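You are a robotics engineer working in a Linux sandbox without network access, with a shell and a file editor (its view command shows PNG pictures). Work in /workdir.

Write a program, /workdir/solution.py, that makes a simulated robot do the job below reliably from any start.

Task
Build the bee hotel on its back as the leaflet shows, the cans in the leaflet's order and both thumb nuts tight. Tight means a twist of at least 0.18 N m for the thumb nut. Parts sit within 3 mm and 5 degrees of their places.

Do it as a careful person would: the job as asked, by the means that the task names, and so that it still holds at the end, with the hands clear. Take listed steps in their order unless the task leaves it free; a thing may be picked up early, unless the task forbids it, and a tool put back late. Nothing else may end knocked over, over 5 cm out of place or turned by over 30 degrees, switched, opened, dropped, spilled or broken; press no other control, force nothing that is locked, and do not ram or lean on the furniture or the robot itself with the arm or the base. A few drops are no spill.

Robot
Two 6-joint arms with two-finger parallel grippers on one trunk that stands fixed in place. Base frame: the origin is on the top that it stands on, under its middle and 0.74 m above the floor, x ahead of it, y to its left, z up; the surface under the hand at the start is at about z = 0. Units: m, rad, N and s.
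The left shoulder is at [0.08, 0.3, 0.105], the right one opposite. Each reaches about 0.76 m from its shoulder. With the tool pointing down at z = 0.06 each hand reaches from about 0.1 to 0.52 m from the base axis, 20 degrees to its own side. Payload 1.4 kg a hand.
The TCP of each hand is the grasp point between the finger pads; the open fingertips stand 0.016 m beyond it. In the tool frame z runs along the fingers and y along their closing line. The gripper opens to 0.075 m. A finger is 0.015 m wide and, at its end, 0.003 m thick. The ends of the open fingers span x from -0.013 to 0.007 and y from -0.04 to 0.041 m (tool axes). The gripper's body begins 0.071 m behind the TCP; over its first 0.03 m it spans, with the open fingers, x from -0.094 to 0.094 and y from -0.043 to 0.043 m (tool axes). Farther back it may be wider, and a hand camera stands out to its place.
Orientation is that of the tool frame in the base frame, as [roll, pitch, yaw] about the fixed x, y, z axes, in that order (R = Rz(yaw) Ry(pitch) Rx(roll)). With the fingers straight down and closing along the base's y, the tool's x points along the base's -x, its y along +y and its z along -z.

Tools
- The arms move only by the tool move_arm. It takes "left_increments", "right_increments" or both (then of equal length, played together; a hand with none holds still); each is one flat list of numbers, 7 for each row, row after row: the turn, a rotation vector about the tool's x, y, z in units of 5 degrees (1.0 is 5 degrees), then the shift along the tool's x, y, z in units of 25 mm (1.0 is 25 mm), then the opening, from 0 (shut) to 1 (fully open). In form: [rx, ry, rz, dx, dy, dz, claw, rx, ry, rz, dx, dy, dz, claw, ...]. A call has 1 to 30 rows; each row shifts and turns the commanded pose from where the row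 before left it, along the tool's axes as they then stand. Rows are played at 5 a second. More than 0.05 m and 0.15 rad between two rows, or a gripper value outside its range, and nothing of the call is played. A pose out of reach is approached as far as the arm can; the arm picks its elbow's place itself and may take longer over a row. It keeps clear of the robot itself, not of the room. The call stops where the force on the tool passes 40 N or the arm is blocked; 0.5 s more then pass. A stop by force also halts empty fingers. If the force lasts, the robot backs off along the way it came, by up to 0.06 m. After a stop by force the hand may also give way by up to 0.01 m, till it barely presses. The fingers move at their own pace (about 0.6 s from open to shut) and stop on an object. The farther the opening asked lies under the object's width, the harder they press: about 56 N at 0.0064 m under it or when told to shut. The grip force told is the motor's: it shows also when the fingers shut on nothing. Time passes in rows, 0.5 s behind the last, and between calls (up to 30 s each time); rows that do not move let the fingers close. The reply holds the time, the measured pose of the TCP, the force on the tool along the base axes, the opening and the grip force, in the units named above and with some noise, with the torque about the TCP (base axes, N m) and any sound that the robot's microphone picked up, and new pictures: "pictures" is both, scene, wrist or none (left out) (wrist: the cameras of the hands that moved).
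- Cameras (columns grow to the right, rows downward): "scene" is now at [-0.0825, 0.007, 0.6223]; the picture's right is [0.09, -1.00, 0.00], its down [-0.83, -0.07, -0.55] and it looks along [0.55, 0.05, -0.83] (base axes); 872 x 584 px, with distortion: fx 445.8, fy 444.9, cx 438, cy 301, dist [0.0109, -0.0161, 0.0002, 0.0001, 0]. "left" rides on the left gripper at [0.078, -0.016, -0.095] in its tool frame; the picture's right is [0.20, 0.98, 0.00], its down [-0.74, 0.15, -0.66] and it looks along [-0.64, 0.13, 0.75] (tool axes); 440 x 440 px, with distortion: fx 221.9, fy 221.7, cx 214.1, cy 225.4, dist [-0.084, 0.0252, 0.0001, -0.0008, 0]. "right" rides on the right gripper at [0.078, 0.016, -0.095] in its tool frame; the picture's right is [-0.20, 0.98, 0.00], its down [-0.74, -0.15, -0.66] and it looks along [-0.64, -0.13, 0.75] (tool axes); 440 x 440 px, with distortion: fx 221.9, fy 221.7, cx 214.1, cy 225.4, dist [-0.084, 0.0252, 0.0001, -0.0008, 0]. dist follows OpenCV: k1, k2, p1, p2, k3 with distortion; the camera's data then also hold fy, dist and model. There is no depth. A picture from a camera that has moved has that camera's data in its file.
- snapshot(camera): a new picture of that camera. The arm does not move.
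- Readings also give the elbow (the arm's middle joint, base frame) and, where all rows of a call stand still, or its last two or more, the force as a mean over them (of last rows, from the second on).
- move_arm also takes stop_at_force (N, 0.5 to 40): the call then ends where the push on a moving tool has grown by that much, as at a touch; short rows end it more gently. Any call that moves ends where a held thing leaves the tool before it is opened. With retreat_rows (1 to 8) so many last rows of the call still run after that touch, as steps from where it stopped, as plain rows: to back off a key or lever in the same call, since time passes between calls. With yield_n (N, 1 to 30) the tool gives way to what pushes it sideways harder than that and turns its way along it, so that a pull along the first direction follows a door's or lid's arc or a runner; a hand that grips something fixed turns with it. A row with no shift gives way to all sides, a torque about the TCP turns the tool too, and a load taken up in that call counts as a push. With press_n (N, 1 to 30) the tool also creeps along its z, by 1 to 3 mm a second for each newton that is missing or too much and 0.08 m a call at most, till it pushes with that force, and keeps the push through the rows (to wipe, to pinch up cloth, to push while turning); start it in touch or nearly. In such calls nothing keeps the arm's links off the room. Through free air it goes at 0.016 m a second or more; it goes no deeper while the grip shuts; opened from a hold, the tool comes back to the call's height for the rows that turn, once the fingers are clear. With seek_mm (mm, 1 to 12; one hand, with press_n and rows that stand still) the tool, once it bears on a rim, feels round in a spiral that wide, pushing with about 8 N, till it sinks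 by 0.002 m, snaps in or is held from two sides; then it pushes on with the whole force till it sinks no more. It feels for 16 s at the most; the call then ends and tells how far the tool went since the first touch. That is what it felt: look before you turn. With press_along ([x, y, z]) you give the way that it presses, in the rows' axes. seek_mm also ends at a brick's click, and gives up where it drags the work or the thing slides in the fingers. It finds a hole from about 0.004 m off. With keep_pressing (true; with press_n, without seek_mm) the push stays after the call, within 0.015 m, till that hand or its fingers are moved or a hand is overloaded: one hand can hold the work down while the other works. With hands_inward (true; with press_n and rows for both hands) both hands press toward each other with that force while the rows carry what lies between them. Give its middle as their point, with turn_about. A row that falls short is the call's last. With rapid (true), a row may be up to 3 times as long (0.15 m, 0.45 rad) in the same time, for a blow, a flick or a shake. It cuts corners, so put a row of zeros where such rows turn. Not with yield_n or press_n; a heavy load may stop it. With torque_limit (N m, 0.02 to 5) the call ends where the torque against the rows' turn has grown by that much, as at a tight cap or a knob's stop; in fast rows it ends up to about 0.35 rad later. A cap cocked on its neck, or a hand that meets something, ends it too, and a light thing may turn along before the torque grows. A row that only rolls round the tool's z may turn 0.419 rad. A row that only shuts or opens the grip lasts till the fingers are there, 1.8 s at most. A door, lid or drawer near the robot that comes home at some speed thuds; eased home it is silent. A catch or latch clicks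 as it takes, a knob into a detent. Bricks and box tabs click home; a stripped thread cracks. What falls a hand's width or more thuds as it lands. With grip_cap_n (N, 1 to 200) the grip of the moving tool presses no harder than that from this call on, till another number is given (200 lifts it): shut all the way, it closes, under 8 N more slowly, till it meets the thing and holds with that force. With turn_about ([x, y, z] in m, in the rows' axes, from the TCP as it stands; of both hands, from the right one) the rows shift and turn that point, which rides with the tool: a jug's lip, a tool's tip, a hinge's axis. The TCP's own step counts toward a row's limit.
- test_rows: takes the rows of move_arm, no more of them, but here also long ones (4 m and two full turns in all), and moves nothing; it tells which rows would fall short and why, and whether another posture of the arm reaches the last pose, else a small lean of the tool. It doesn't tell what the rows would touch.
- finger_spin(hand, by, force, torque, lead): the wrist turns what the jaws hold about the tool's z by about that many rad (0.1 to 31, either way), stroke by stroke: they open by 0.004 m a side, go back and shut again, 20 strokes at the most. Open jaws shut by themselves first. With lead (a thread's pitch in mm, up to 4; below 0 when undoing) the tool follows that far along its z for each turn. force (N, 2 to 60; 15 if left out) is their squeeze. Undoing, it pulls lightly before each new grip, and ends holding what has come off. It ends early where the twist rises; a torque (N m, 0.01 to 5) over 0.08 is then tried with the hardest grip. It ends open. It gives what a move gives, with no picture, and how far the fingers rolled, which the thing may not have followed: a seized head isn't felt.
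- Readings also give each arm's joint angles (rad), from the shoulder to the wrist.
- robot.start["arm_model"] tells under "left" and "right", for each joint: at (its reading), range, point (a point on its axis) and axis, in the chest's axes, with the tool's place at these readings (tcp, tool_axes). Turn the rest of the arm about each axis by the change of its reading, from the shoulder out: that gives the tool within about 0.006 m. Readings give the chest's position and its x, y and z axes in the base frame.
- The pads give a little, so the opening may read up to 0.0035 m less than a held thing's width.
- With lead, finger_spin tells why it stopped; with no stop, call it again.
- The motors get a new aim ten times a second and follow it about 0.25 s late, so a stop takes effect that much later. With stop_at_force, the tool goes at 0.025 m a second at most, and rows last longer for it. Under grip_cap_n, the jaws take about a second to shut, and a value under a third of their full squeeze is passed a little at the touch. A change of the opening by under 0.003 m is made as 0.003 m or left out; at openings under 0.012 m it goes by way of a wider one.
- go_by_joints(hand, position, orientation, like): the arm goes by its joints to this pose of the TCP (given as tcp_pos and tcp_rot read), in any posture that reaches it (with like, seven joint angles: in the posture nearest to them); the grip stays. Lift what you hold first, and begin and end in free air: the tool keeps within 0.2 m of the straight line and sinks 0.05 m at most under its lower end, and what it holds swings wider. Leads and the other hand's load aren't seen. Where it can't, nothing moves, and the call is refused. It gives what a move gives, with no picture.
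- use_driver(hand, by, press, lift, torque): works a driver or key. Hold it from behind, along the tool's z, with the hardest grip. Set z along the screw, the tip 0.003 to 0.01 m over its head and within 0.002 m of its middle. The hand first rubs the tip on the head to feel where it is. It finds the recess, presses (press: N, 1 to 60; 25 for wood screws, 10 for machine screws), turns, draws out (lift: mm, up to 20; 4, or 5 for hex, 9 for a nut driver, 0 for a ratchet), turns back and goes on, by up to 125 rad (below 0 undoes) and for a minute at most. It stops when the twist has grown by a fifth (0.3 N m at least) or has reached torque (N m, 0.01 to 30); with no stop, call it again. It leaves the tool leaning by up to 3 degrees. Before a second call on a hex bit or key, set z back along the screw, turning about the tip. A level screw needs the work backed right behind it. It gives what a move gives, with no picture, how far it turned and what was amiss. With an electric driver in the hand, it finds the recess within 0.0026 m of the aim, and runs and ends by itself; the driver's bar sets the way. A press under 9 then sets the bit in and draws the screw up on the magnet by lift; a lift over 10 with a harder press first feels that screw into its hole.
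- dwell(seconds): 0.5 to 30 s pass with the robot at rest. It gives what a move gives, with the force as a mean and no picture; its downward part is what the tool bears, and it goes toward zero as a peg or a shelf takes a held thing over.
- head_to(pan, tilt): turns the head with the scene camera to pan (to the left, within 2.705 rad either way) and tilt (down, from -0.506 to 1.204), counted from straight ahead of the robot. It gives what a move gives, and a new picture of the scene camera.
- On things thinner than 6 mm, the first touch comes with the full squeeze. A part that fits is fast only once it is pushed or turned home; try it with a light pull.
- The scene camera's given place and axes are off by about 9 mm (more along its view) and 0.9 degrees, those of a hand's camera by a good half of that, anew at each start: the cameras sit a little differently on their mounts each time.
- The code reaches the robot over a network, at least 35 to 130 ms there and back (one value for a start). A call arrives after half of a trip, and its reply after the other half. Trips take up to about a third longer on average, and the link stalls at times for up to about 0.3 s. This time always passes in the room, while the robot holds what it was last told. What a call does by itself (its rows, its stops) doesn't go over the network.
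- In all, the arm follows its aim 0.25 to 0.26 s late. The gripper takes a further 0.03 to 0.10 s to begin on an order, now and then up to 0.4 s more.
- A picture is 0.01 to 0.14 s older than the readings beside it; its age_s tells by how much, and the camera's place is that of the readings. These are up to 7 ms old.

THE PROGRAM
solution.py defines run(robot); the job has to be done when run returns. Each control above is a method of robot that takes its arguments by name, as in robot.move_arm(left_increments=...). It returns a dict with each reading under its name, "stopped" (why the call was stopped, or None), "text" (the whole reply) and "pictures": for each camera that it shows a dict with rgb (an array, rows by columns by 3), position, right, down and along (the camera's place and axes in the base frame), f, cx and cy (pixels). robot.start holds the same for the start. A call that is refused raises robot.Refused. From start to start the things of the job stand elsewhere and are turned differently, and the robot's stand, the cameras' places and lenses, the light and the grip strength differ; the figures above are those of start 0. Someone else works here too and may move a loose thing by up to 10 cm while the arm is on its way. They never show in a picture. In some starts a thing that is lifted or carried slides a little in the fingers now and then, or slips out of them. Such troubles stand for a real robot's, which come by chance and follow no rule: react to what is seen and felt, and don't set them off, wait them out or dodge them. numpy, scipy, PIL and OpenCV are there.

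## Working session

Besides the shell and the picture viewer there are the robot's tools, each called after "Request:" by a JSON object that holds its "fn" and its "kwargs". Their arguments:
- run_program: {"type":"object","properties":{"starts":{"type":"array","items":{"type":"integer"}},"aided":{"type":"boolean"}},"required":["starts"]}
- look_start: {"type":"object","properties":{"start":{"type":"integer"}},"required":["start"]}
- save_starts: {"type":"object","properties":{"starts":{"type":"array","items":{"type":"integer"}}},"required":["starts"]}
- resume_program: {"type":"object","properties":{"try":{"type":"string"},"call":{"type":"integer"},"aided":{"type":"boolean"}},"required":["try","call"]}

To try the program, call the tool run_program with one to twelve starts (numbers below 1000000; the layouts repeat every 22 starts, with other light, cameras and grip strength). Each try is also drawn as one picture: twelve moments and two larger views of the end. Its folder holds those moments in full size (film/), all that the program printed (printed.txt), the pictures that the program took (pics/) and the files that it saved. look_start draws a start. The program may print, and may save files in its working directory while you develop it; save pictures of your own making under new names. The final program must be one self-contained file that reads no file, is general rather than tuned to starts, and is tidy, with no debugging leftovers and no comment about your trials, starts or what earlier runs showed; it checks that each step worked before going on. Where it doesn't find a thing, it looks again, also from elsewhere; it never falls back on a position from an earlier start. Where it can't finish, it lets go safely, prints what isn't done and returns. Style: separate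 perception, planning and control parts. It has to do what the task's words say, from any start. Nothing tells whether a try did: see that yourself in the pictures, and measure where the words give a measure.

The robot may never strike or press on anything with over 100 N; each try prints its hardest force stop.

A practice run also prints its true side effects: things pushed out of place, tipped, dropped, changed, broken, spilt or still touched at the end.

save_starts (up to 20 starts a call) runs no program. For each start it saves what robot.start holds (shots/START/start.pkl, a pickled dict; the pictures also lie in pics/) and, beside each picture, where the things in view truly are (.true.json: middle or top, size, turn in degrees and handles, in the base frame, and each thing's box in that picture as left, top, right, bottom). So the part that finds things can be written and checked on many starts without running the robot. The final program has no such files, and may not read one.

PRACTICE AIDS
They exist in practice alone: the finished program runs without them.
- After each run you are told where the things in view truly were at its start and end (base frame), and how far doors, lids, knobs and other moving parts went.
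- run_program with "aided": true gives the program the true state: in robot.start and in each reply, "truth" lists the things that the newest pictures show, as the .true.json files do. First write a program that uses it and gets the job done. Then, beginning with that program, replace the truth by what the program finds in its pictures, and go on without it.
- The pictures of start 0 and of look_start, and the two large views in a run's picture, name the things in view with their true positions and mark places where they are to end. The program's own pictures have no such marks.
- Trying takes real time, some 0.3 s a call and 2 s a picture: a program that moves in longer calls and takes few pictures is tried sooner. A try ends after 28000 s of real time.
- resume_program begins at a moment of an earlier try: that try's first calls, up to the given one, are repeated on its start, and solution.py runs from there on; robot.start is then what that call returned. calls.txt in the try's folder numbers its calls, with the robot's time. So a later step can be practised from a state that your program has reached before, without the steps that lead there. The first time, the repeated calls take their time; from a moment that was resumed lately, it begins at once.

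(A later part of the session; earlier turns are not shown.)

```bash
cd /workdir && cat src/k_job.py src/i_control.py
```

```text
# ======================================================================================
# The job
# ======================================================================================

class Job:
    PATIENCE = 12           # attempts in a row that may bring the work no further
    CAN_TOLERANCE = 2.1     # mm, which leaves room for the error of the estimate

    def __init__(self, robot):
        self.hands = Hands(robot)
        self.world, self.link, self.planner = self.hands.world, self.hands.link, self.hands.planner
        self.first_views = self.world.take(robot.start)
        self.colours, self.steps, self.move = None, [], None

    def study(self, view, merit):
        """Refines the known things from a view, and adds the ones that it shows for the first time."""
        world = self.world
        if view.camera != "scene":
            world.see_fingers(view)
        world.see_all(view)
        world.discover(view, merit)
        if world.one(LEAFLET) and not self.colours:
            self.colours = world.can_order(view)

    def look_round(self):
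        """Goes over the table with the hands' cameras for as long as something is missing."""
        for reach, headings in ((370, (0, 30, 60)), (250, (-40, 10, 55, 95)), (150, (-70, 0, 70))):
            for hand, side in zip(HANDS, (1, -1)):
                for heading in np.array(headings) * side * DEG:
                    point = self.world.tools[hand].linkage.base + (reach * math.cos(heading), reach * math.sin(heading), 40)
                    if self.world.missing() and self.hands.visit(hand, point):
                        self.study(self.link.picture(hand), 0.05)
                        self.study(self.link.picture("scene"), 0.0)

    def look_over(self):
        """Studies the table with the head camera, the arms out of its way."""
        for hand in HANDS:
            self.hands.park(hand)
        for pan, merit in ((0.45, 0.1), (-0.45, 0.1), (0.15, 0.0)):
            self.study(self.link.turn_head(pan, 1.0), merit)

    def read_leaflet(self):
        """If no view so far has shown the order of the cans, looks at the leaflet's drawings from close by."""
        leaflet = self.world.one(LEAFLET)
        for drawing, hand, roll in itertools.product(CAN_DRAWINGS, HANDS, (0.0, 0.9, -0.9)):
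            if leaflet and not self.colours and self.hands.visit(hand, apply(leaflet.pose(), on_leaflet(drawing[::2])), roll):
                self.study(self.link.picture(hand), 0.05)
                self.study(self.link.picture("scene"), 0.0)

    def survey(self):
        """Finds the things, reads the leaflet, and learns from the frame how the cameras and joints are off."""
        world = self.world
        for hand in HANDS:
            world.see_fingers(self.first_views[hand])
        world.discover(self.first_views["scene"], 0.15)
        self.look_over()
        if not world.one(FRAME):
            self.look_round()
        for hand, roll in itertools.product(HANDS[::-1], (0.0, -0.9, 0.9)):
            if world.one(FRAME) and self.hands.visit(hand, apply(world.one(FRAME).pose(), (-20, 0, 40)), roll):
                self.study(self.link.picture(hand), 0.05)
        self.look_round()
        self.read_leaflet()
        note("survey", self.colours, [kind.name for kind in world.missing()])  #dev

    def lay_out_steps(self):
        """The leaflet's steps: each kind of part with its seats."""
        frame, block, roof = (self.world.one(kind) for kind in (FRAME, BLOCK, ROOF))
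        if not (frame and block and roof and self.colours):
            raise Stuck("the frame, the cane block, the roof or the leaflet's order of the cans is not to be seen")

        def in_frame(x, y, floor=FLOOR, rim=WALL):
            return Seat(frame, level_pose(x, y, floor), rim - floor)

        self.steps = [
            (DIVIDER, [in_frame(x, 0) for x in SLOTS]),
            (BLOCK, [in_frame(*BLOCK_SPOT)]),
            (CANE, [Seat(block, level_pose(*hole, BLOCK.height - BLOCK_HOLE_DEPTH), BLOCK_HOLE_DEPTH) for hole in BLOCK_HOLES]),
            *((CANS[colour], [in_frame(*spot)]) for colour, spot in zip(self.colours, CAN_SPOTS)),
            (CORK, [in_frame(*hole, POCKET, SHELF) for hole in CORK_HOLES]),
            (LOG, [in_frame(*LOG_HOLE, POCKET, SHELF)]),
            (ROOF, [in_frame(STUDS[0][0], 0, WALL, STUD_TOP)]),
            (NUT, [Seat(roof, level_pose(0, y, ROOF_THICKNESS + THREAD), THREAD_MOUTH) for _, y in STUDS])]

    def loose(self, kind):
        return [part for part in self.world.all_of(kind) if not part.fitted]

    def examine(self, part):
        """Looks from several sides at the place where a part has gone or seems to be. Only these views can tell."""
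        searches = []
        for hand, roll in itertools.product(HANDS, (-0.9, 0.9)):
            if self.hands.visit(hand, (*part.pose()[:2, 3], 70), roll):
                view = self.link.picture(hand)
                self.world.see_all(view)
                searches.append(self.world.search_in(view, [part], ahead=2))
        for hand in HANDS:
            self.hands.park(hand)
        searches.append(self.world.search_in(self.link.picture("scene"), [part], ahead=2))
        self.world.trace([search for search in searches if search], part)

    def search_by(self, way):
        """Searches the table in some way, and examines each lost part that seems to turn up."""
        gone = {part: part.pose() for part in self.world.lost}
        way()
        for part, pose in gone.items():
            if part in self.world.things:
                self.examine(part)
            if part in self.world.lost:
                part.local = pose

    def search(self):
        """Looks for what is missing: from afar, where it has gone, and all over the table."""
        self.search_by(self.look_over)
        for part in list(self.world.lost):
            self.examine(part)
        self.search_by(self.look_round)
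        if self.world.missing():
            self.world.mirages.clear()

    def fetch(self, kind, seats):
        """Picks up a part for one of the seats."""
        note("checkpoint", self)  #dev
        self.move = None
        self.hands.glance()
        if self.world.lost or not self.loose(kind):
            self.search()
        if self.world.lost or not self.loose(kind):
            raise Setback(f"a {(self.world.lost[0].kind.upright if self.world.lost else kind).name} is not to be found")
        parts = [part for part in self.loose(kind) if part.kind.righted][:1] or self.loose(kind)
        self.move = move = self.planner.next_move(parts, seats)
        note("plan", move.part.kind.name, move.hand, move.cost, "direct" if move.seat.owner else "relay")  #dev
        self.hands.pick(move.hand, move.part, move.grip)
        if move.part.kind.righted and move.seat.owner:
            self.world.count_as_righted(move.part)
            move.seat = self.planner.stop_for(move.hand, move.seat)

    def bring(self, kind, seats):
        """Takes a part to its seat, or to a stop on the table if it needs another grip for that."""
        if not self.hands.holder():
            self.fetch(kind, seats)
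        move, seat = self.move, self.move.seat
        failures = sum(failed is move for failed in self.planner.failed)
        if failures > 1 or self.planner.turn_at(Room(self.world), move.hand, seat)[1] == np.inf:
            seat = self.planner.stop_for(move.hand, seat if seat.owner else seats[0])
        (Threading if kind.twist and seat.owner else Placing)(self.hands, move.hand, seat).run()

    def check_cans(self, seats):
        """The cans may shift as they are let go, or as the next one goes in: those that stand off count as loose again."""
        cans = [seat.part for seat in seats]
        for can in cans:
            self.world.belief.loosen(can.span, spread(0.01, (2, 2, 0.01)))
        views = ((hand, roll) for hand, roll in itertools.product((self.move.hand, other_hand(self.move.hand)), (0.7, -0.7))
                 if self.hands.visit(hand, cans[1].top(), roll))
        for hand, _ in itertools.islice(views, 2):
            self.hands.look(hand, [seats[0].owner, *cans])
        note("cans", *[seat.offset() for seat in seats])  #dev
        for seat in seats:
            if seat.offset() > self.CAN_TOLERANCE and seat.tries < 3:
                seat.part.fitted, seat.tries = False, seat.tries + 1

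    def seats(self):
        return [seat for _, seats in self.steps for seat in seats]

    def advance(self):
        """Does the next thing that the leaflet asks for."""
        for kind, seats in self.steps:
            if empty := [seat for seat in seats if not seat.part]:
                self.bring(kind, empty)
                cans = [seats[0] for other, seats in self.steps if other.roomy]
                if kind.roomy and all(seat.part for seat in cans):
                    self.check_cans(cans)
                return
        note("checkpoint", self)  #dev
        self.move, seat = None, next(seat for seat in self.steps[-1][1] if not seat.tight)
        seat.tries += 1
        Screwing(self.hands, seat, (180 if seat.tries < 2 else 90 if seat.tries < 4 else 60) * DEG).run()

    def recover(self):
        """Gets the hands clear after a setback."""
        for hand, arm in self.hands.arms.items():
            if arm.tool.pose()[2, 3] < 125:
                self.hands.rise(hand, 35)
            if not arm.tool.held and arm.opening < 1:
                arm.set_fingers(40)

    def build(self):
        """Works till all is done, or till too many attempts in a row have brought it no further."""
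        furthest, attempts = 0, 0
        while self.left_to_do():
            done = sum(bool(seat.part) + seat.tight for seat in self.seats())
            furthest, attempts = (done, 1) if done > furthest else (furthest, attempts + 1)
            if attempts > self.PATIENCE:
                raise Stuck("the work does not get on")
            try:
                self.advance()
            except Setback as setback:
                note("SETBACK", str(setback))  #dev
                print(f"Trying again: {setback}.")
                self.planner.failed += [self.move] if self.move else []
                self.recover()
            for seat in self.seats():
                if seat.part and not seat.part.fitted:
                    seat.part, seat.turns = None, 0.0

    def withdraw(self):
        """Puts down what a hand still holds, and parks both arms."""
        hand = self.hands.holder()
        for attempt in range(4):
            try:
                self.recover()
                if self.hands.holder() and attempt < 2:
                    Placing(self.hands, hand, self.planner.stop_for(hand, self.move.seat)).run()
                if self.hands.holder():
                    self.hands.lay_down(hand)
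                for each in HANDS:
                    self.hands.park(each)
                return
            except (Setback, Stuck) as trouble:
                print(f"While withdrawing: {trouble}.")

    def left_to_do(self):
        if not self.steps:
            return ["everything"]
        unplaced = [(kind, sum(not seat.part for seat in seats)) for kind, seats in self.steps]
        loose_nuts = sum(not seat.tight for seat in self.steps[-1][1])
        return ([f"{count} x {kind.name} to place" for kind, count in unplaced if count]
                + [f"{loose_nuts} x thumb nut to tighten"] * bool(loose_nuts))


def run(robot):
    job = Job(robot)
    try:
        job.survey()
        job.lay_out_steps()
        job.build()
    except (Stuck, Setback, robot.Refused) as trouble:
        print(f"Stopping: {trouble}.")
    job.withdraw()
    left = job.left_to_do()
    print(f"Not done: {', '.join(left)}." if left else "The bee hotel is built, and both thumb nuts are tight.")


# ======================================================================================
# Control: moving the soft arms to where they are truly wanted
# ======================================================================================

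class Link:
    """Passes calls to the robot, and their replies to the world."""

    def __init__(self, robot, world):
        self.robot, self.world = robot, world

    def call(self, name, **arguments):
        reply = getattr(self.robot, name)(**arguments)
        note("call", name, arguments, reply)  #dev
        return reply, self.world.take(reply)

    def picture(self, camera):
        view = self.call("snapshot", camera=camera)[1][camera]
        if not self.world.is_at_rest(view):
            self.call("dwell", seconds=1.0)
            view = self.call("snapshot", camera=camera)[1][camera]
        return view

    def turn_head(self, pan, tilt):
        self.call("head_to", pan=pan, tilt=tilt)
        return self.picture("scene")


class Arm:
    """One arm. Its joints stick within a band round their command, so each command leads by that band."""

    FRICTION = np.array([0.31, 0.32, 0.66, 0.38, 0.44, 0.31]) * DEG
    RUBBING = np.array([0, 0.06, 0, 0, 0, 0]) * DEG                 # more friction per N m
    GIVE = np.array([0.2, 0.17, 0.23, 0.21, 0.24, 0.13]) * DEG      # steps this small need only part of the lead
    DROOP = np.array([0, 0.07, 0.14, 0.04, 0, 0]) * DEG
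    SOFTNESS = np.array([0, 0.5, 0.5, 2, 2, 0]) * DEG               # per N m of a load

    def __init__(self, link, hand, start):
        self.link, self.hand, self.tool = link, hand, link.world.tools[hand]
        self.command, self.opening = read_pose(start, hand), FULL_OPENING
        self.bias, self.touching = np.zeros(6), False

    def commands_for(self, path):
        """The joint commands that bring the arm through true joint postures, and the readings to expect."""
        tool, readings = self.tool, path - self.tool.error(path)
        steps, lag = np.diff(np.vstack([tool.reading, readings]), axis=0), tool.lag
        for reading, step in zip(readings, steps):
            lag = np.clip(lag - 2 * step, -tool.BACKLASH, tool.BACKLASH)
            reading += tool.lag - lag
        steps = np.diff(np.vstack([tool.reading, readings]), axis=0)
        lead = (self.FRICTION + self.RUBBING * np.abs(tool.torques(path))) * np.tanh(steps / self.GIVE)
        commands = readings + lead + self.bias - self.DROOP - self.SOFTNESS * tool.torques(path, 0.0)
        return np.clip(commands, tool.linkage.low + 0.003, tool.linkage.high - 0.003), readings

    def learn(self, wanted):
        """Shifts later commands by some of what the last one fell short."""
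        short = wanted - self.tool.reading
        gain = np.interp(np.abs(short), (0.3 * DEG, 0.8 * DEG), (0.08, 0.5))
        self.bias = np.clip(0.95 * self.bias + gain * short, -0.7 * DEG, 0.7 * DEG)

    def send(self, poses, **options):
        """Plays rows through commanded poses of the tool; gives the last reply."""
        rows = []
        for pose in poses:
            parts = math.ceil(max(1e-9, *np.linalg.norm(twist_between(self.command, pose).reshape(2, 3), axis=1) / (0.14, 45)))
            for left in range(parts, 0, -1):
                step = twist_between(self.command, pose) / left
                rows.append([*(step[:3] / (5 * DEG)), *(step[3:] / 25), self.opening / FULL_OPENING])
                self.command = twisted(self.command, step)
        for first in range(0, len(rows), 30):
            flat = [float(value) for row in rows[first:first + 30] for value in row]
            reply = self.link.call("move_arm", **{f"{self.hand}_increments": flat}, **options)[0]
            if reply["stopped"] or any("out of reach" in key for key in reply):
                self.command = read_pose(reply, self.hand)
                break
        return reply

    def follow(self, path):
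        """Goes through true joint postures, one a row."""
        commands, readings = self.commands_for(np.array(path))
        start = self.tool.reading  #dev
        reply = self.send(self.tool.linkage.forward(commands))
        note("follow", self, readings[-1] - start, readings[-1] - self.tool.reading)  #dev
        return reply

    def travel(self, postures):
        """Moves the joints from posture to posture, easing in and out of each."""
        path, here = [], self.tool.joints()
        for posture in postures:
            length = np.abs((posture - here) * (420, 350, 300, 220, 220, 200)).max()
            if length > 0.01:
                shares = np.linspace(0, 1, 2 + int(length / 32 + math.sqrt(length / 30)))[1:]
                path += [here + (posture - here) * (0.5 * share + 0.5 * share ** 2 * (3 - 2 * share)) for share in shares]
            here = posture
        return self.follow(path or [here])

    def line(self, goal, step=8.0):
        """Moves the tool along a straight line to a true pose."""
        here = self.tool.pose()
        twist = twist_between(here, goal)
        count = math.ceil(max(np.linalg.norm(twist[3:]) / step, np.linalg.norm(twist[:3]) / 0.08, 1e-9))
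        poses = np.array([twisted(here, twist * (index + 1) / count) for index in range(count)])
        return self.follow(self.tool.joints_for(poses)[0])

    def nudge(self, goal, free=True):
        """A short step to a true pose. It goes by the joints, which is the most exact way."""
        (command,), (reading,) = self.commands_for(self.tool.joints_for(goal[None])[0])
        pose = self.tool.linkage.forward(command)
        start = self.tool.reading  #dev
        try:
            reply = self.link.call("go_by_joints", hand=self.hand, position=(pose[:3, 3] / 1000).tolist(),
                                   orientation=Rotation.from_matrix(pose[:3, :3]).as_euler("xyz").tolist(),
                                   like=np.insert(command, 2, 0).tolist())[0]
            self.command = read_pose(reply, self.hand) if reply["stopped"] else pose
        except self.link.robot.Refused as refusal:
            note("refused", str(refusal))  #dev
            reply = self.send([pose])
        short = self.tool.pose()[2, 3] - goal[2, 3]
        self.touching = reply[f"{self.hand}_contact_force"][2] + 9.81 * self.tool.load() > 4 and short > 0.8
        if free and not self.touching and not reply["stopped"]:
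            self.learn(reading)
        note("follow", self, reading - start, reading - self.tool.reading)  #dev
        return reply

    def miss(self, goal, points):
        """How far the worst of some points of the tool lies sideways from where it should be, and how far above."""
        offsets = apply(self.tool.pose(), points) - apply(goal, points)
        return np.linalg.norm(offsets[:, :2], axis=1).max(), offsets[:, 2].mean()

    def settle(self, goal, points, tolerance, tries=4):
        """Nudges until the points lie within tolerance sideways or the tool touches; gives whether that came about."""
        for _ in range(tries):
            self.nudge(goal)
            sideways, upward = self.miss(goal, points)
            note("settle", self, sideways, upward)  #dev
            if self.touching or (sideways < tolerance and abs(upward) < 1.2 + tolerance):
                return True
        return False

    def set_fingers(self, opening, **options):
        self.opening = opening
        return self.send([self.command] * 2, **options)
```

```bash
cd /workdir && cat src/g_scene.py
```

```text
# ======================================================================================
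# Perception: the things on the table, kept up to date from every picture
# ======================================================================================

TABLE_AREA = (-20, 650, -750, 850)
PICTURE_FLOOR = spread(0.06, 0.15)


def read_pose(reply, hand):
    rotation = Rotation.from_euler("xyz", reply[f"{hand}_tcp_rot"]).as_matrix()
    return pose_of(rotation, np.array(reply[f"{hand}_tcp_pos"]) * 1000)


class Thing(Node):
    def __init__(self, belief, kind, parent, local, covariance):
        super().__init__(belief, parent, local, covariance)
        self.kind, self.fitted, self.has_fallen, self.propped = kind, False, False, False

    def top(self):
        return apply(self.pose(), self.kind.height * UP)

    def faces(self, point):
        """Whether the end that belongs at the top is the one nearer to a point."""
        return bool(apply(inverse(self.pose() @ self.kind.standing), point)[2] > self.kind.upright.height / 2)

    def at_pinch(self, covariance):
        """A held thing's covariance, from one that is given at the fingertips in the tool's axes."""
        slopes = adjoint(inverse(self.local) @ pose_of(None, 10 * UP))
        return slopes @ covariance @ slopes.T

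    def leeway(self):
        """The covariance of a small, unnoticed move: in the fingers, in its seat or over the table."""
        if isinstance(self.parent, Tool):
            return self.at_pinch(spread((0.1, 3, 0.1), (1.5, 0.1, 2)))
        if self.parent:
            return spread((1.5, 1.5, 0.7 if self.kind.period else 0.01), (1, 1, 2.5))
        return spread(3, 4) if self.propped else spread((0.01, 0.01, 2 if self.kind.period else 0.01), (4, 4, 0.01))

    def lineage(self):
        """What stands on the table and carries this thing, what is between them, and the thing itself."""
        return [*self.parent.lineage(), self] if isinstance(self.parent, Thing) else [self]


@dataclass
class Sighting:
    kind: Kind
    colour: float
    fit: Fit
    pose: np.ndarray    # in the base frame

    @property
    def merit(self):
        """By how much it passes the limits for its kind."""
        colour, edges = self.colour - self.kind.least[0], self.fit.score - self.kind.least[1]
        return min(colour + edges, 0.1 + 2 * min(colour, edges))


class World:
    """All that the robot believes about itself and the things."""

    def __init__(self, start):
        self.belief = belief = Belief()
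        trunk = Node(belief, None, pose_of(turn([0, -1.1 * DEG, 0]), -2.7 * UP), spread((0.4, 0.7, 0.01), (0.05, 0.05, 3)))
        self.head = Node(belief, None, View("scene", start["pictures"]["scene"]).read_pose, spread(0.05, 0.3))
        self.head_angles = start["head pan, tilt"]
        self.cameras = {"scene": Node(belief, self.head, np.eye(4), spread(0.7, 7))}
        self.tools, self.links, self.tints = {}, {}, {}
        self.things, self.lost, self.mirages = [], [], []
        self.mounts = {hand: inverse(read_pose(start, hand)) @ View(hand, start["pictures"][hand]).read_pose for hand in HANDS}
        for hand, mount in self.mounts.items():
            tool = Tool(belief, Linkage(start, hand), Node(belief, trunk, np.eye(4), spread(0.1, 3)))
            self.tools[hand], self.links[hand] = tool, arm_solids(tool.linkage)
            self.cameras[hand] = Node(belief, tool, mount, spread(0.4, 4.5))

    def take(self, reply):
        """Takes in the readings of a reply, and gives its pictures."""
        for hand, tool in self.tools.items():
            if f"{hand}_tcp_pos" in reply:
                tool.follow(read_pose(reply, hand), reply[f"{hand}_gripper_width"] * 1000)
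        views = {camera: View(camera, picture) for camera, picture in (reply.get("pictures") or {}).items()}
        if "scene" in views and np.abs(views["scene"].read_pose - self.head.local)[:3, :3].max() > 0.02:
            self.head.put(None, views["scene"].read_pose, spread(0.08, 0.5))
        return views

    def is_at_rest(self, view):
        """Whether the camera that took a picture stands where its arm was last read."""
        if view.camera == "scene":
            return True
        tool = self.tools[view.camera]
        twist = twist_between(tool.linkage.forward(tool.reading) @ self.mounts[view.camera], view.read_pose)
        return np.linalg.norm(twist[:3]) < 0.5 * DEG and np.linalg.norm(twist[3:]) < 2.5

    def all_of(self, kind):
        return [thing for thing in self.things if thing.kind.upright is kind]

    def one(self, kind):
        return next(iter(self.all_of(kind)), None)

    def missing(self):
        kinds = dict.fromkeys([*ON_THE_TABLE, *(part.kind.upright for part in self.lost)])
        return [kind for kind in kinds if len(self.all_of(kind)) < kind.count]

    def obstacles(self, without=()):
        """The solids that stand on the table, each with its pose."""
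        standing = [thing for thing in self.things if thing not in without and not isinstance(thing.parent, Tool)]
        return ([(solid, np.eye(4)) for solid in FIXTURES]
                + [(solid, thing.pose()) for thing in standing for solid in thing.kind.shape.solids])

    def blockers(self, camera, without=()):
        """What may hide a thing from a camera: (solid, its pose in the camera's axes, margin)."""
        to_camera = inverse(self.cameras[camera].pose())
        blockers = [(solid, to_camera, 3) for solid in FIXTURES]
        for hand, tool in self.tools.items():
            gripper, pose = gripper_solids(round(tool.opening)), to_camera @ tool.pose()
            if hand == camera:
                blockers += [(solid, pose, 1.2) for solid in gripper[:-1]]
            else:
                frames = to_camera @ tool.root.pose() @ tool.linkage.frames(tool.joints())
                blockers += [(solid, pose, 8) for solid in gripper]
                blockers += [(solid, frames[link], 8) for link, solid in self.links[hand]]
        for thing in self.things:
            if thing not in without:
                pose = to_camera @ thing.pose()
                blockers += [(solid, pose, -0.2) for solid in thing.kind.shape.solids]
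        return blockers

    def fuse(self, origin, node, fit, floor=PICTURE_FLOOR):
        expected, slopes = self.belief.relative(origin, node)
        self.belief.fuse(slopes, floor, fit.information, fit.information @ twist_between(expected, fit.pose) + fit.pull)

    def constrain(self, origin, node, pose, covariance):
        """Takes in what is known without a picture about the pose of node in origin's axes."""
        information = np.linalg.inv(covariance)
        self.fuse(origin, node, Fit(pose, information, np.zeros(6), 1.0, 0.0, 0), np.zeros((6, 6)))

    def grasp(self, hand, part):
        """The fingers have shut on a part: it rides with the tool now, square between them."""
        tool = self.tools[hand]
        part.attach(tool)
        tool.held, tool.gap, part.propped = part, part.kind.width, False
        self.belief.loosen(part.span, part.at_pinch(spread((1.2, 1.0, 2.0 if part.kind.period else 0.01), (0.6, 1.5, 0.4))))
        grip = inverse(part.local)
        across = unit(grip[:3, 1] * (1, 1, 0))
        x, y, heading = min(part.kind.holds, key=lambda hold: np.linalg.norm(hold[:2] - grip[:2, 3]))
        if part.kind.period:
            face = np.array([-math.sin(heading), math.cos(heading), 0])
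            across = face * np.sign(face @ across)
        squared = turn(np.cross(grip[:3, 1], across)) @ grip[:3, :3]
        grip = pose_of(squared, grip[:3, 3] - across * (across @ (grip[:3, 3] - (x, y, 0))))
        slopes = adjoint(inverse(grip))
        information = slopes.T @ np.diag(1 / np.array([0.5 * DEG, 1e3, 0.3 * DEG if part.kind.period else 1e3, 1e3, 0.5, 1e3]) ** 2) @ slopes
        self.fuse(tool, part, Fit(inverse(grip), information, np.zeros(6), 1.0, 0.0, 0))

    def release(self, hand, owner):
        tool = self.tools[hand]
        part, tool.held = tool.held, None
        part.attach(owner)
        self.belief.loosen(part.span, spread((0.7, 0.7, 0.5 if part.kind.period else 0.01), (0.8, 0.8, 1.5)))

    def lose(self, part):
        """A part has gone, nobody knows where."""
        self.things.remove(part)
        self.lost.append(part)
        part.fitted, part.has_fallen = False, True
        if isinstance(part.parent, Tool):
            part.parent.held = None
        else:
            self.mirages.append((part.kind, part.pose()[:3, 3]))
        part.attach(None)

    def count_as_righted(self, part):
        """From now on a fallen part that a hand holds is to be set down with a quarter turn towards standing."""
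        options, fingers = part.kind.turns() @ part.kind.quarter, part.local[2, :3]
        part.reframe(options[np.argmin(options[:, :3, 2] @ fingers)])
        part.kind = part.kind.righted

    def sink(self, nut, depth):
        """A nut has been turned, and should have gone so far down its stud."""
        nut.local = shifted(nut.local, -depth * UP)
        self.belief.loosen(nut.span, spread(0.01, (0.01, 0.01, 0.05 + 0.25 * depth)))

    def settle(self, part, local=None):
        """A part stands flat in its seat, or else on the table."""
        if local is None:
            local = level_pose(*part.local[:2, 3], 0, yaw_of(part.local))
            self.constrain(None, part, local, spread((0.05, 0.05, 100), (100, 100, 0.15)))
        else:
            self.constrain(part.parent, part, local,
                           spread((0.3, 0.3, 0.6 if part.kind.period else 100), (*[part.kind.lead_in / 2] * 2, 0.3)))

    def touch(self, part, owner, point, height):
        """A point of a held part has met something at this height in its owner's axes."""
        self.belief.loosen(part.span, 0.5 * part.leeway())
        pose, slopes = self.belief.relative(owner, part)
        slope = np.r_[np.cross(point, pose[2, :3]), pose[2, :3]] / 0.7
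        miss = (height - apply(pose, point)[2]) / 0.7
        self.belief.fuse(slopes, np.zeros((6, 6)), np.outer(slope, slope), slope * miss)

    def see_fingers(self, view):
        """Learns from its fingers where a hand's camera sits."""
        camera, tool = self.cameras[view.camera], self.tools[view.camera]
        expected, slopes = self.belief.relative(camera, tool)
        floor = spread(0.15, 0.8)
        fit = best_fit(view, finger_shape(view.camera, tool.opening), expected, self.belief.doubt(slopes) + floor, [])
        note("fingers", view, fit)  #dev
        if fit and fit.score > 0.6 and fit.surprise < 30:
            self.fuse(camera, tool, fit, floor)

    def see(self, view, thing, leeways=()):
        """Fits a thing near where it is believed, with more and more leeway if need be. None if it is out of sight."""
        camera, tool, shape = self.cameras[view.camera], self.tools.get(view.camera), thing.kind.shape
        expected, slopes = self.belief.relative(camera, thing)
        floor = PICTURE_FLOOR * (100 if thing.kind is LEAFLET else 1)
        prior, blockers = self.belief.doubt(slopes) + floor, self.blockers(view.camera, [thing])
        fit, granted = best_fit(view, shape, expected, prior, blockers), 0
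        if fit is None:
            return None
        note(thing, view, fit, expected)  #dev
        least = min(0.85 * thing.kind.least[1], 0.47)
        jolt = slopes[:, tool.span] @ tool.JOLT @ slopes[:, tool.span].T if tool else 0
        for leeway in leeways:
            if fit.count >= 30 and (fit.score < (least if thing.parent else 0.62) or fit.surprise > 20):
                looser = best_fit(view, shape, expected, prior + jolt + leeway ** 2 * thing.leeway(), blockers, 30)
                note(thing, view, looser, expected, "loose", leeway)  #dev
                gain = max(0.1, 1.4 / math.sqrt(fit.count)) if thing.parent or fit.score >= least else 0.1
                if looser and looser.score > max(least + 0.03, fit.score + (gain if fit.surprise < 25 else -0.01)):
                    fit, granted = looser, leeway
        if fit.score < least or fit.surprise > 40:
            return False if fit.count >= 30 else None
        if granted:
            self.belief.loosen(thing.span, granted ** 2 * thing.leeway())
            if tool and thing.parent is not tool:
                self.belief.loosen(tool.span, tool.JOLT)
        self.fuse(camera, thing, fit, floor)
        return not (tool and thing.has_fallen and not thing.parent and self.turn_round(view, thing))

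    def turn_round(self, view, part):
        """Swaps the ends of a part on the table if the view shows it the other way round; gives whether it does."""
        forms = [part.kind.upright, *FALLEN.get(part.kind.upright, ())]
        if len(forms) < 3 or not part.kind.shape.rods or part.kind.upright is NUT or self.shows_top(view, part) in (None, part.faces(self.cameras[view.camera].pose()[:3, 3])):
            return False
        part.reframe(level_pose(0, 0, 0, math.pi))
        part.kind = forms[2 - forms.index(part.kind)]
        return True

    def shows_top(self, view, part):
        """Whether the end of a round part that faces the camera has the holes of its top; None if that is unclear."""
        kind, camera = part.kind.upright, self.cameras[view.camera].pose()
        pose, height = inverse(camera) @ part.pose() @ part.kind.standing, kind.height * part.faces(camera[:3, 3])
        face = apply(pose, at_height([circle(share * kind.width / 2, 16) for share in (0.05, 0.15, 0.3, 0.45, 0.6)], height))
        facing = unit(inverse(pose)[:3, 3] - height * UP)[2] * (1 if height else -1)
        if facing < 0.3 or not (view.shows(face) & in_sight(face, self.blockers(view.camera, [part]))).all():
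            return None
        contrast = np.ptp(np.percentile(sample(view.tints, view.project(face))[:, 0], (8, 70)))
        note("ends", part.kind.name, bool(height), facing, contrast)  #dev
        return True if contrast > 0.3 else False if contrast < 0.16 else None

    def see_all(self, view, closely=()):
        """Refines the things on the table, and some others; gives for each whether it is where it is believed."""
        eye, overview = self.cameras[view.camera].pose()[:3, 3], view.camera == "scene"
        standing = [thing for thing in self.things if thing.parent is None
                    and (overview or thing in closely or np.linalg.norm(thing.top() - eye) < 420)]
        standing.sort(key=lambda thing: -thing.kind.shape.solids[0].radius * (thing.kind is not LEAFLET) - 999 * (thing.kind is FRAME))
        return {thing: self.see(view, thing, (1, 3) if thing in closely else (1,) if overview or thing.kind is FRAME else ())
                for thing in dict.fromkeys([*standing, *closely])}

    def whole_shape(self, kind, thing=None):
        """The shape with what stands in it: now, or at first if the thing is yet to be found."""
        if thing:
            riders = [(other.kind.shape, inverse(thing.pose()) @ other.pose()) for other in self.things if thing in other.lineage()[:-1]]
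        else:
            riders = [(part.shape, pose_of(None, place)) for part, place in kind.contents]
        return kind.shape.with_contents(riders) if riders else kind.shape

    def search_in(self, view, without=(), **options):
        """A search by colours, if this or an earlier picture of its camera has shown the table's colour."""
        search = Search(view, self.cameras[view.camera].pose(), self.blockers(view.camera, without), **options)
        if view.table_tint is None:
            tint = search.table_tint()
            view.table_tint = self.tints[view.camera] = self.tints.get(view.camera) if tint is None else np.float32(tint)
        return None if view.table_tint is None else search

    def sightings(self, view, kind, thing=None, area=TABLE_AREA):
        """Where a kind of thing seems to stand in a view, best first, leaving out places that are taken."""
        own = [other for other in self.things if thing in other.lineage()]
        search, shape, found = self.search_in(view, own), self.whole_shape(kind, thing), []
        if not search:
            return found
        camera, slopes = self.cameras[view.camera].placed()
        yaws = (-0.6, 0.6) if kind is LEAFLET else (0, kind.period)
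        lateral = spread((0.3, 1, 3), (10, 10, 2)) if kind is LEAFLET else spread((0.3, 0.3, 3 if kind.period else 0.01), (4, 4, 0.5))
        for colour, pose in search.candidates(shape, np.eye(4), yaws, area, kind.count + 3):
            if colour > 0.7 * kind.least[0] and self.is_free(shape, pose, own):
                expected = inverse(camera) @ pose
                prior = lateral + self.belief.doubt(adjoint(inverse(expected)) @ slopes) * np.outer(*[[1, 1, 0, 0, 0, 1]] * 2)
                fit = best_fit(view, shape, expected, prior, search.blockers)
                if fit:
                    found.append(Sighting(kind, colour, fit, camera @ fit.pose))
        note("sightings", view, kind, found)  #dev
        return sorted(found, key=lambda sighting: -sighting.merit)

    def clearance(self, points, without):
        """How far some points stay out of the things and the robot's post."""
        others = [(solid, np.eye(4)) for solid in FIXTURES[:2]]
        others += [(solid, thing.pose()) for thing in self.things if thing not in without and thing.kind is not LEAFLET
                   for solid in thing.kind.shape.solids]
        return min(solid.distance(apply(inverse(place), points)).min() for solid, place in others)

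    def is_free(self, shape, pose, without=()):
        """Whether a shape has room on the table at this pose."""
        return self.clearance(at_height(apply(pose, shape.cores())[:, :2], 5), without) > 6

    def enter(self, kind, pose, thing=None):
        """Enters a new thing or a lost one, or the new place of a known one."""
        propped = lean_of(pose) > 5 * DEG or pose[2, 3] > 6
        doubt = spread(3, 4) if propped else spread((0.05, 0.05, 3 if kind.period else 0.01), (8, 8, 0.15))
        pose = pose if propped else level_pose(*pose[:2, 3], 0, yaw_of(pose))
        thing = thing or next((part for part in self.lost if part.kind.upright is kind.upright), None)
        if thing in self.lost:
            self.lost.remove(thing)
            self.things.append(thing)
        if thing:
            thing.kind, thing.propped = kind, propped
            thing.put(None, pose, doubt)
        else:
            thing = Thing(self.belief, kind, None, pose, doubt)
            self.things += [thing] + [Thing(self.belief, part, thing, pose_of(None, place), spread(0.4, 0.4))
                                      for part, place in kind.contents]
        return thing

    def adopt(self, view, sighting, thing=None):
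        """Enters a sighting on the table, and ties it to the camera that has made it."""
        kind = sighting.kind
        thing = self.enter(kind, level_pose(*sighting.pose[:2, 3], 0, yaw_of(sighting.pose)), thing)
        sheet = spread((0, 1, 0), (0, 0, 2)) * (kind is LEAFLET)
        self.belief.loosen(thing.span, spread((0, 0, 10 if kind.period else 0), (29, 29, 0)) + sheet)
        note("adopt", view, thing, sighting)  #dev
        self.fuse(self.cameras[view.camera], thing, sighting.fit, spread(0.5, 1.5))

    def is_mirage(self, sighting):
        return any(kind is sighting.kind and np.linalg.norm(place - sighting.pose[:3, 3]) < 15 for kind, place in self.mirages)

    def discover(self, view, least_merit):
        """Adds the missing things that a view shows well enough."""
        for kind in self.missing():
            forms = [kind, *FALLEN[kind]] if any(part.kind.upright is kind for part in self.lost) else [kind]
            sightings = [sighting for form in forms for sighting in self.sightings(view, form)]
            for sighting in sorted(sightings, key=lambda sighting: -sighting.merit):
                if (sighting.merit > least_merit and len(self.all_of(kind)) < kind.count
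                        and self.is_free(sighting.kind.shape, sighting.pose) and not self.is_mirage(sighting)):
                    self.adopt(view, sighting)

    def trace(self, searches, part):
        """Seeks a part in several views: where it is believed, in its holder, and round about, also on other things."""
        (x, y), relief, upright = part.pose()[:2, 3], Relief(self.obstacles([part])), part.kind.upright
        options = [(part.kind, part.pose())] + [(upright, holder.pose() @ pose_of(None, place)) for holder in self.things
                                                for kind, place in holder.kind.contents if kind is upright]
        for kind in (upright, *FALLEN[upright]):
            tilts, area = (60 * DEG, 0 if kind.shape.rods else 50 * DEG), (x - 200, x + 200, y - 200, y + 200)
            options += [(kind, pose) for pose in propped_poses(searches, kind.shape, relief, tilts, area, 4)]
        found = []
        for kind, pose in options:
            fit, pose = joint_fit(searches, kind.shape, pose)
            if fit and lean_of(pose) < 50 * DEG and self.clearance(apply(pose, kind.shape.cores()), [part]) > 0:
                colour = np.mean([search.colour_scores(kind.shape, pose[None]) for search in searches])
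                found.append(Sighting(kind, colour, fit, pose))
        found = sorted((sighting for sighting in found if not self.is_mirage(sighting)), key=lambda sighting: -sighting.merit)
        note("trace", searches, found, part)  #dev
        if found and found[0].merit > -0.05:
            self.enter(found[0].kind, found[0].pose, part)
        elif part in self.things:
            self.lose(part)

    def find_again(self, view, thing, reach):
        """Searches round the place where a thing has last been."""
        x, y = thing.pose()[:2, 3]
        found = self.sightings(view, thing.kind, thing, (x - reach, x + reach, y - reach, y + reach))
        if found and found[0].merit > 0:
            self.adopt(view, found[0], thing)
        return bool(found and found[0].merit > 0)

    def can_order(self, view):
        """The cans' colours from left to right as the leaflet draws them, if this view shows that."""
        search = Search(view, self.cameras[view.camera].pose(), self.blockers(view.camera, [self.one(LEAFLET)]))
        for area in CAN_DRAWINGS:
            places = grid(*area, 1.0).reshape(-1, 2)
            pixels, visible = search.visible(apply(self.one(LEAFLET).pose(), on_leaflet(places)))
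            red, green, blue = np.log(sample(view.image, pixels) + 6).T
            marks = {"red": red - np.maximum(green, blue), "yellow": np.minimum(red, green) - blue, "blue": blue - red}
            if visible.all():
                middles = {}
                for colour, mark in marks.items():
                    best = np.argsort(-mark)[:25]
                    middles[colour] = np.median(places[best, 0])
                order = sorted(middles, key=lambda colour: -middles[colour])
                gaps = -np.diff([middles[colour] for colour in order])
                note("order", view, middles)  #dev
                if gaps.min() > 8 and gaps.max() < 22:
                    return order
        return None
```

```bash
cd /workdir && cat src/b_things.py; cat tmp/o6.py
```

```text
# ======================================================================================
# The kit. A thing's origin is the middle of its foot; the frame's x points to the gable.
# ======================================================================================

FLOOR, POCKET, SHELF, WALL, STUD_TOP = 10.0, 26.3, 42.5, 56.0, 76.8     # heights in the frame
SLOTS = (-54.8, 11.2)
CORK_HOLES = ((33.9, 53.9), (33.9, -53.9))
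LOG_HOLE = (45.8, 0.0)
STUDS = ((87.3, 45.0), (87.3, -45.0))
CAN_SPOTS = ((-86.8, 55.8), (-86.8, 0.0), (-86.8, -55.8))   # left to right, as the leaflet draws them
BLOCK_HOLES = [(x * 13.45, y * 21.0) for x in (1, -1) for y in (3, 1, -1, -3)]
RACK_HOLES = [(x * 21.0, y * 22.0, 6.0) for x in (1, -1) for y in (3, 1, -1, -3)]
STAND_SLOTS = [(-26.0, 0.0, 8.0), (26.0, 0.0, 8.0)]
ROOF_THICKNESS = 14.0
THREAD, THREAD_PITCH, THREAD_MOUTH = 5.7, 1.0, 1.9      # a nut's way down its stud, and how far it sinks before that
BLOCK_SPOT, BLOCK_HOLE_DEPTH = (-21.8, 0.0), 40.0
CAN_COLOURS = ("red", "yellow", "blue")
CAN_DRAWINGS = ((75, 138, 18, 52), (130, 185, 106, 142))    # the areas of the leaflet that show the cans in their places
TURN_STEP = 15 * DEG


def frame_shape():
    shape = Shape()
    outer = np.array([(-126.5, -97), (58.2, -97), (126, 0), (58.2, 97), (-126.5, 97)])
    inner = np.array([(-114.8, -84.8), (51.7, -84.8), (111.5, 0), (51.7, 84.8), (-114.8, 84.8)])
    for i in range(5):
        shape.add_slab([outer[i - 1], outer[i], inner[i], inner[i - 1]], 0, WALL, "cedar", 45)
    shape.add_slab(inner, 0, FLOOR, "cedar", 45)
    shape.add_slab(rectangle(16.5, 74, -70.3, 70.3), 0, SHELF, "cedar", 45)
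    shape.add_walls(outer, 1.5, WALL)
    shape.add_path(inner[1:4], WALL)
    shape.add_path(inner[[4, 0]], WALL)
    shape.add_line((74, -45, SHELF), (74, 45, SHELF))
    for side in (-1, 1):
        cheeks = [slot + half for slot in SLOTS for half in (-4.35, 4.35)]
        notches = zip(np.repeat(cheeks, 2), side * np.array([84.8, 89.8, 89.8, 84.8] * 2))
        shape.add_path([(-114.8, side * 84.8), *notches, (51.7, side * 84.8)], WALL)
        for x in cheeks:
            shape.add_line((x, side * 84.8, FLOOR), (x, side * 84.8, WALL), 0.5)
        shape.add_line((16.5, side * 70.3, SHELF), (55, side * 70.3, SHELF))
    for centre, radius in zip((*CORK_HOLES, LOG_HOLE), (10.95, 10.95, 23.65)):
        shape.add_ring(centre, radius, SHELF)
    for stud in STUDS:
        shape.add_rod(3.05, WALL, STUD_TOP, None, centre=stud, end_weights=(0, 1))
    return shape


def box_shape(depth, length, height, paint, **options):
    shape = Shape()
    shape.add_box(depth, length, height, paint, **options)
    return shape


def block_shape():
    shape = box_shape(56.2, 168, 62, "pine", foot=1.5)
    for hole in BLOCK_HOLES:
        shape.add_hole(hole, 8.47, 62)
    return shape


def cane_shape():
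    shape = Shape()
    shape.add_rod(7.88, 1.2, 72, "bamboo", end_weights=(1, 0))
    shape.add_ring((0, 0), 7.4, 71.6)
    shape.add_ring((0, 0), 4.85, 72, 0.25, dark=1)
    return shape


def can_shape(colour):
    shape = Shape()
    shape.add_rod(26.2, 1.5, 72, colour, "reeds", end_weights=(0.6, 0))
    shape.add_ring((0, 0), 25.0, 72, dark=1)
    return shape


def cork_shape():
    shape = Shape()
    shape.add_rod(10.35, 2, 45, "cork")
    shape.add_hole((0, 0), 2.5, 45)
    return shape


def log_shape():
    shape = Shape()
    shape.add_rod(22.8, 3.5, 54, "bark", "pine")
    shape.add_hole((0, 0), 2.8, 54)
    return shape


def roof_shape():
    shape = Shape()
    outline = np.array([(52.1, 0), (-23.4, 107.8), (-55.2, 107.8), (20.3, 0), (-55.2, -107.8), (-23.4, -107.8)])
    shape.add_slab(outline[:4], 0, ROOF_THICKNESS, "green")
    shape.add_slab(outline[[3, 4, 5, 0]], 0, ROOF_THICKNESS, "green")
    shape.add_walls(outline, 0, ROOF_THICKNESS, 0.6)
    for _, y in STUDS:
        shape.add_ring((0, y), 3.3, ROOF_THICKNESS, dark=1)
    return shape


def nut_shape():
    shape = Shape()
    shape.add_rod(12.95, 3.5, 14, "brass", end_weights=(0.6, 0))
    shape.add_rod(8, 0, 3.5, None, end_weights=(0.6, 0))
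    shape.add_ring((0, 0), 12.1, 14)
    shape.add_ring((0, 0), 3.0, 0, dark=-1)
    shape.add_hole((0, 0), 3.0, 14)
    return shape


def on_leaflet(places):
    """Points of the leaning A3 sheet, given as (to the left of its middle, up from its foot)."""
    places = np.asarray(places, float)
    return places[..., :1] * (0, 1, 0) + places[..., 1:] * (math.sin(30 * DEG), 0, math.cos(30 * DEG)) + 2 * UP


def leaflet_shape():
    shape, facing = Shape(), (-math.cos(30 * DEG), 0, math.sin(30 * DEG))
    sheet = on_leaflet(rectangle(-210, 210, 0, 298))
    shape.solids.append(Solid(np.vstack([sheet, sheet * (1, 1, 0) + (5, 0, 0)])))
    outlines = [rectangle(-210, 210, 0, 298)[[0, 1, 2, 3, 0]],
                [(134, 62), (139, 35), (139, 26), (87, 12), (66, 53)], [(-73, 53), (-73, 10), (-124, 10), (-124, 53)],
                [(-71, 58), (-99, 79), (-127, 58)]]
    steps = [(y, z) for y in (151, 50, -50, -151) for z in (219, 131)]
    outlines += [np.add(step, [(16, 21), (32, -10), (32, -20), (-14, -31), (-29, 1)]) for step in steps]
    for corners in map(on_leaflet, outlines):
        for start, end in zip(corners, corners[1:]):
            shape.add_line(start, end)
    for centre in [*steps, (102, 47), (-99, 40)]:
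        shape.add_spots(on_leaflet(np.add(centre, [(-16, 8), (20, -15), (-8, -20), (2, 15)])), facing, "print")
        shape.add_spots(on_leaflet(np.add(centre, [(-42, 0), (41, 12), (25, -31), (-35, -22)])), facing, "paper")
    shape.add_spots(on_leaflet([(y, 286) for y in range(-190, 40, 40)] + [(185, 30), (0, 30), (-185, 30)]), facing, "paper")
    shape.add_spots(on_leaflet([(118, 78), (90, 83), (69, 65), (-78, 61), (-99, 74), (-120, 61)]), facing, "green")
    return shape


@dataclass(eq=False)
class Kind:
    name: str
    shape: Shape
    period: float = 0.0         # the turn after which it looks the same; 0 for a round thing
    count: int = 1
    least: tuple = (0.5, 0.55)  # the colour score and the edge score at which it counts as found
    contents: tuple = ()        # (kind, place) of what stands in it at first
    width: float = 0.0          # between the fingers
    depth: float = 0.0          # how far the fingertips reach below its top
    mass: float = 0.0           # kg
    lead_in: float = 2.0        # how far off sideways it still finds its seat
    holds: tuple = ((0.0, 0.0, 0.0),)   # where to grip it: x, y and the heading along the fingers' faces
    roomy: bool = False         # whether its seat leaves it room to stand off its place
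    twist: float = 0.0          # how far it is turned in its seat before it is let go
    righted: "Kind" = None      # what a fallen part becomes by a quarter turn towards standing
    quarter: np.ndarray = None  # the axes of that kind in its own

    @property
    def upright(self):
        return self.righted.upright if self.righted else self

    @property
    def standing(self):
        """The axes of the upright kind in its own."""
        return self.quarter @ self.righted.standing if self.righted else np.eye(4)

    @property
    def height(self):
        return self.shape.corners()[:, 2].max()

    @property
    def foot(self):
        """The corners of its foot; just the middle for a round thing."""
        corners = self.shape.corners()
        return corners[corners[:, 2] < 0.1] if self.period else np.zeros((1, 3))

    def turns(self):
        """The turns about its axis that leave it the same."""
        return level_poses([(0, 0, yaw) for yaw in np.arange(0, 2 * math.pi - 1e-6, self.period or TURN_STEP)])


def tipped(kind, name, yaw, period, depth, holds, shape=None):
    """The form of a fallen part from which a quarter turn about its y axis leads to a kind, turned by yaw."""
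    rotation = turn([0, 90 * DEG, 0]) @ turn([0, 0, yaw])
    corners = kind.shape.corners() @ rotation.T
    low, high = corners.min(0), corners.max(0)
    quarter = pose_of(rotation, -(low + high) / 2 * (1, 1, 0) - low[2] * UP)
    return replace(kind, name=f"{kind.upright.name} {name}", shape=Shape().with_contents([(shape or kind.shape, quarter)]),
                   period=period, width=high[1] - low[1], depth=depth, twist=0.0, righted=kind, quarter=quarter,
                   holds=tuple(itertools.product(holds, [0], (0, math.pi))))


def fallen_rod(kind, underside=None):
    """A round part on its side and, if the paint of its underside tells that from its top, on its head."""
    radius, shape = kind.width / 2, kind.shape.with_contents([])
    if underside:
        shape.add_spots(at_height(np.vstack([circle(0.78 * radius, 10), circle(1, 3)]), 0), -UP, underside)
    end = kind.height / 2 - min(0.3 * kind.height, 12)
    lying = tipped(kind, "on its side", 0, math.pi * (2 if underside else 1), radius + min(radius - 1.5, 11), (end, 0, -end), shape)
    return (lying, tipped(lying, "on its head", 0, 0, max(kind.depth, 12.5), [0])) if underside else (lying,)


def fallen_box(kind, period, depth):
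    """A long part on its end, and on the side that it can only leave by way of that."""
    end = tipped(kind, "on its end", 90 * DEG, period, 70, [kind.height / 2 - 10])
    return end, tipped(end, "on its side", 90 * DEG, period, depth, (10, 35, -35))


DIVIDER = Kind("divider", box_shape(8.1, 177.6, 45, "pine", foot=0.7), math.pi, 2, (0.4, 0.5),
               width=8.1, depth=11.5, mass=0.035, lead_in=1.0, holds=((0, -16, 90 * DEG),))
BLOCK = Kind("block", block_shape(), math.pi, 1, (0.5, 0.66), width=56.2, depth=14, mass=0.25, holds=((0, 0, 90 * DEG),))
CANE = Kind("cane", cane_shape(), 0, 8, width=15.7, depth=15, mass=0.008, lead_in=1.6)
CANS = {colour: Kind(f"{colour} can", can_shape(colour), 0, 1, (0.45, 0.58), width=52.4, depth=20, mass=0.06, roomy=True)
        for colour in CAN_COLOURS}
CORK = Kind("cork", cork_shape(), 0, 2, (0.65, 0.55), width=20.7, depth=11, mass=0.004)
LOG = Kind("log", log_shape(), 0, 1, (0.55, 0.6), width=45.6, depth=18, mass=0.05)
ROOF = Kind("roof", roof_shape(), 2 * math.pi, 1, (0.42, 0.6), width=26.0, depth=11.5, mass=0.05, lead_in=1.0,
            holds=tuple((36.2 - 0.7 * y, side * y, side * -55 * DEG + back)
                        for y in (24, 70) for side in (-1, 1) for back in (0, math.pi)))
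NUT = Kind("thumb nut", nut_shape(), 0, 2, (0.6, 0.6), width=25.9, depth=10.5, mass=0.03, lead_in=0.8, twist=30 * DEG)
FRAME = Kind("frame", frame_shape(), 2 * math.pi, 1, (0.5, 0.6))
LEAFLET = Kind("leaflet", leaflet_shape(), 2 * math.pi, 1, (0.4, 0.45))
RACK = Kind("rack", box_shape(80, 180, 26, "grey"), math.pi, 1, (0.45, 0.55), tuple((CANE, hole) for hole in RACK_HOLES))
STAND = Kind("stand", box_shape(90, 100, 22, "grey", pitch=12), math.pi, 1, (0.33, 0.48),
             tuple((DIVIDER, slot) for slot in STAND_SLOTS))
ON_THE_TABLE = (FRAME, LEAFLET, RACK, BLOCK, STAND, ROOF, *CANS.values(), LOG, NUT, CORK)
FALLEN = {DIVIDER: fallen_box(DIVIDER, math.pi, 7), BLOCK: fallen_box(BLOCK, 2 * math.pi, 20), ROOF: (),
          CANE: fallen_rod(CANE), LOG: fallen_rod(LOG), CORK: fallen_rod(CORK, "cork"), NUT: fallen_rod(NUT, "brass"),
          **{can: fallen_rod(can, colour) for colour, can in CANS.items()}}


# ======================================================================================
# The robot's body. The gripper is given in the tool's axes, x towards its camera.
# ======================================================================================

HANDS = ("left", "right")
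FINGERTIP = 16.0
FULL_OPENING, FULL_GRIP = 75.0, 200
FIXTURES = [Solid.prism(circle(56, 12), 0, 45),
            Solid(np.vstack([at_height(circle(32, 12), 45), at_height(circle(32, 12, (-125, 0)), 400)])),
            *(Solid.prism(rectangle(24, 96, y - 102, y + 102), 0, 6) for y in (-300, 300)),
            *(Solid.prism(circle(50, 12, (60, y)), 0, 140) for y in (-300, 300))]
BODY_ZONES = [((44, 0, 0), (-172, 0, 500), 39), ((0, 0, 28), (0, 0, 30), 71),      # capsules that the robot keeps its hands out of
              *(((61, y, 0), (61, y, 139), 60) for y in (-300, 300)),
              *(((65, y - 80, 41), (65, y + 80, 41), 51) for y in (-300, 300))]


def other_hand(hand):
    return HANDS[1 - HANDS.index(hand)]


@functools.lru_cache(maxsize=None)
def gripper_solids(opening):
    """Two tips, two finger roots, the rail, the motor and the camera."""
    def finger(side, sections):
        return Solid([(x, side * (opening / 2 + y), z) for z, back, thickness in sections
                      for x, y in ((7.5, 0), (7.5, thickness), (back, 0), (back, thickness / 2))])

    tips = [finger(side, [(FINGERTIP, -5, 2.8), (-13.5, -30, 7.6)]) for side in (-1, 1)]
    roots = [finger(side, [(-13.5, -30, 7.6), (-52, -64, 25), (-71, -70, 25)]) for side in (-1, 1)]
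    return (*tips, *roots, Solid.prism(rectangle(-94, 5, -50, 50), -101, -69),
            Solid.prism(circle(36, 8, (-44, 0)), -200, -100),
            Solid([(x, y, z) for y in (-40, 40) for x, z in ((58, -75), (94, -85), (100, -118), (-10, -135), (-10, -100))]))


def guard_points(hand, opening):
    """The points of a gripper that must not enter a zone round the robot's body."""
    pairs = [(x, side * y, z) for x, y, z in ((-5, opening / 2 + 12, -7), (-43, opening / 2 + 26, -48), (-79, 50, -70), (-5, 50, -60))
             for side in (-1, 0, 1)]
    return np.array([*pairs, (-22, 0, -206), (80, -18 if hand == "left" else 18, -118)], float)


def finger_shape(hand, opening):
    """The edges by which a hand's camera sees its own fingers."""
    shape, near = Shape(), -1 if hand == "left" else 1
    for side, outer, inner in (
            (near, [(6.6, 2.8, 14), (6.7, 7.6, -13.4), (6.7, 25.2, -55.6), (6.4, 25.3, -63.8)], (-0.6, 2.5)),
            (-near, [(6.6, 3.0, 14), (7.1, 7.4, -13.7), (6.7, 23.1, -50.3), (5.3, 24.7, -63.3)], (-0.3, 2.5))):
        for path in (outer, [(-6.0, inner[0], 12), (-52.8, inner[1], -40)]):
            corners = (np.array(path) + (0, opening / 2, 0)) * (1, side, 1)
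            for start, end in zip(corners, corners[1:]):
                shape.add_line(start, end)
    return shape


def arm_solids(linkage):
    """Hulls round the links at their home pose, each with the number of the joint that carries it."""
    def hull(*balls):
        ball = np.vstack([at_height(circle(1, 8), 0), at_height(circle(0.65, 4), 0.9), at_height(circle(0.65, 4), -0.9)])
        return Solid(np.vstack([centre + radius * ball for centre, radius in balls]))

    foot, shoulder, elbow, knuckle, yaw, _ = linkage.pivots
    back = unit(np.cross(knuckle - elbow, linkage.axes[2]))
    return [(0, hull((foot - 35 * UP, 48), (foot, 48), (shoulder, 48))), (1, hull((shoulder, 40), (elbow, 44))),
            (2, hull((elbow, 52), (elbow + 60 * back + 0.25 * (knuckle - elbow), 52))),
            (2, hull((elbow + 60 * back + 0.25 * (knuckle - elbow), 44), (knuckle + 25 * back, 50))),
            (3, hull((knuckle, 44), (yaw, 38)))]
exec(open('/workdir/offroute.py').read().split("for run in")[0])
run=sys.argv[1]; cps=sorted(glob.glob('/workdir/runs/%s/cp/*.pkl'%run),key=lambda f:int(os.path.basename(f)[:-4]))
old=devrun.restore(cps[-1]); w=old.world; patch(w); P=m.Planner(w); part=[p for p in w.all_of(m.NUT) if not p.fitted][0]; k=part.kind; print(k.name,devrun.ps(part.pose()))
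P.PITCHES=np.radians([-70,-60,-48,-36,-24,-12,0,12,24,35,48,58,66,74]); room=m.Room(w); poses=part.pose()@P.grips(k)
for h in m.HANDS:
    tool=w.tools[h]; print(h,np.degrees(tool.linkage.low),np.degrees(tool.linkage.high))
    for i,row in enumerate(poses):
        j,sp=tool.joints_for(row); ok=sp>.02
        if ok.any():
            tips,body=room.for_hand(row[ok],m.approach_opening(k),0.); el=P.elbow_room(h,j[ok],m.approach_opening(k)); wr=P.wrist_room(room,h,j[ok]); b=np.argmax(np.minimum(np.minimum(tips*3,body),np.minimum(el,wr)))
            print('  hold',i//len(P.PITCHES),'p%.0f'%np.degrees(P.PITCHES[i%len(P.PITCHES)]),ok.sum(),'spare %.2f'%sp[ok][b],'tips',tips[b],'body',body[b],'elbow %.0f'%el[b],'wrist',wr[b],'max elbow %.0f'%el.max(),np.degrees(j[ok][b]).round())
```

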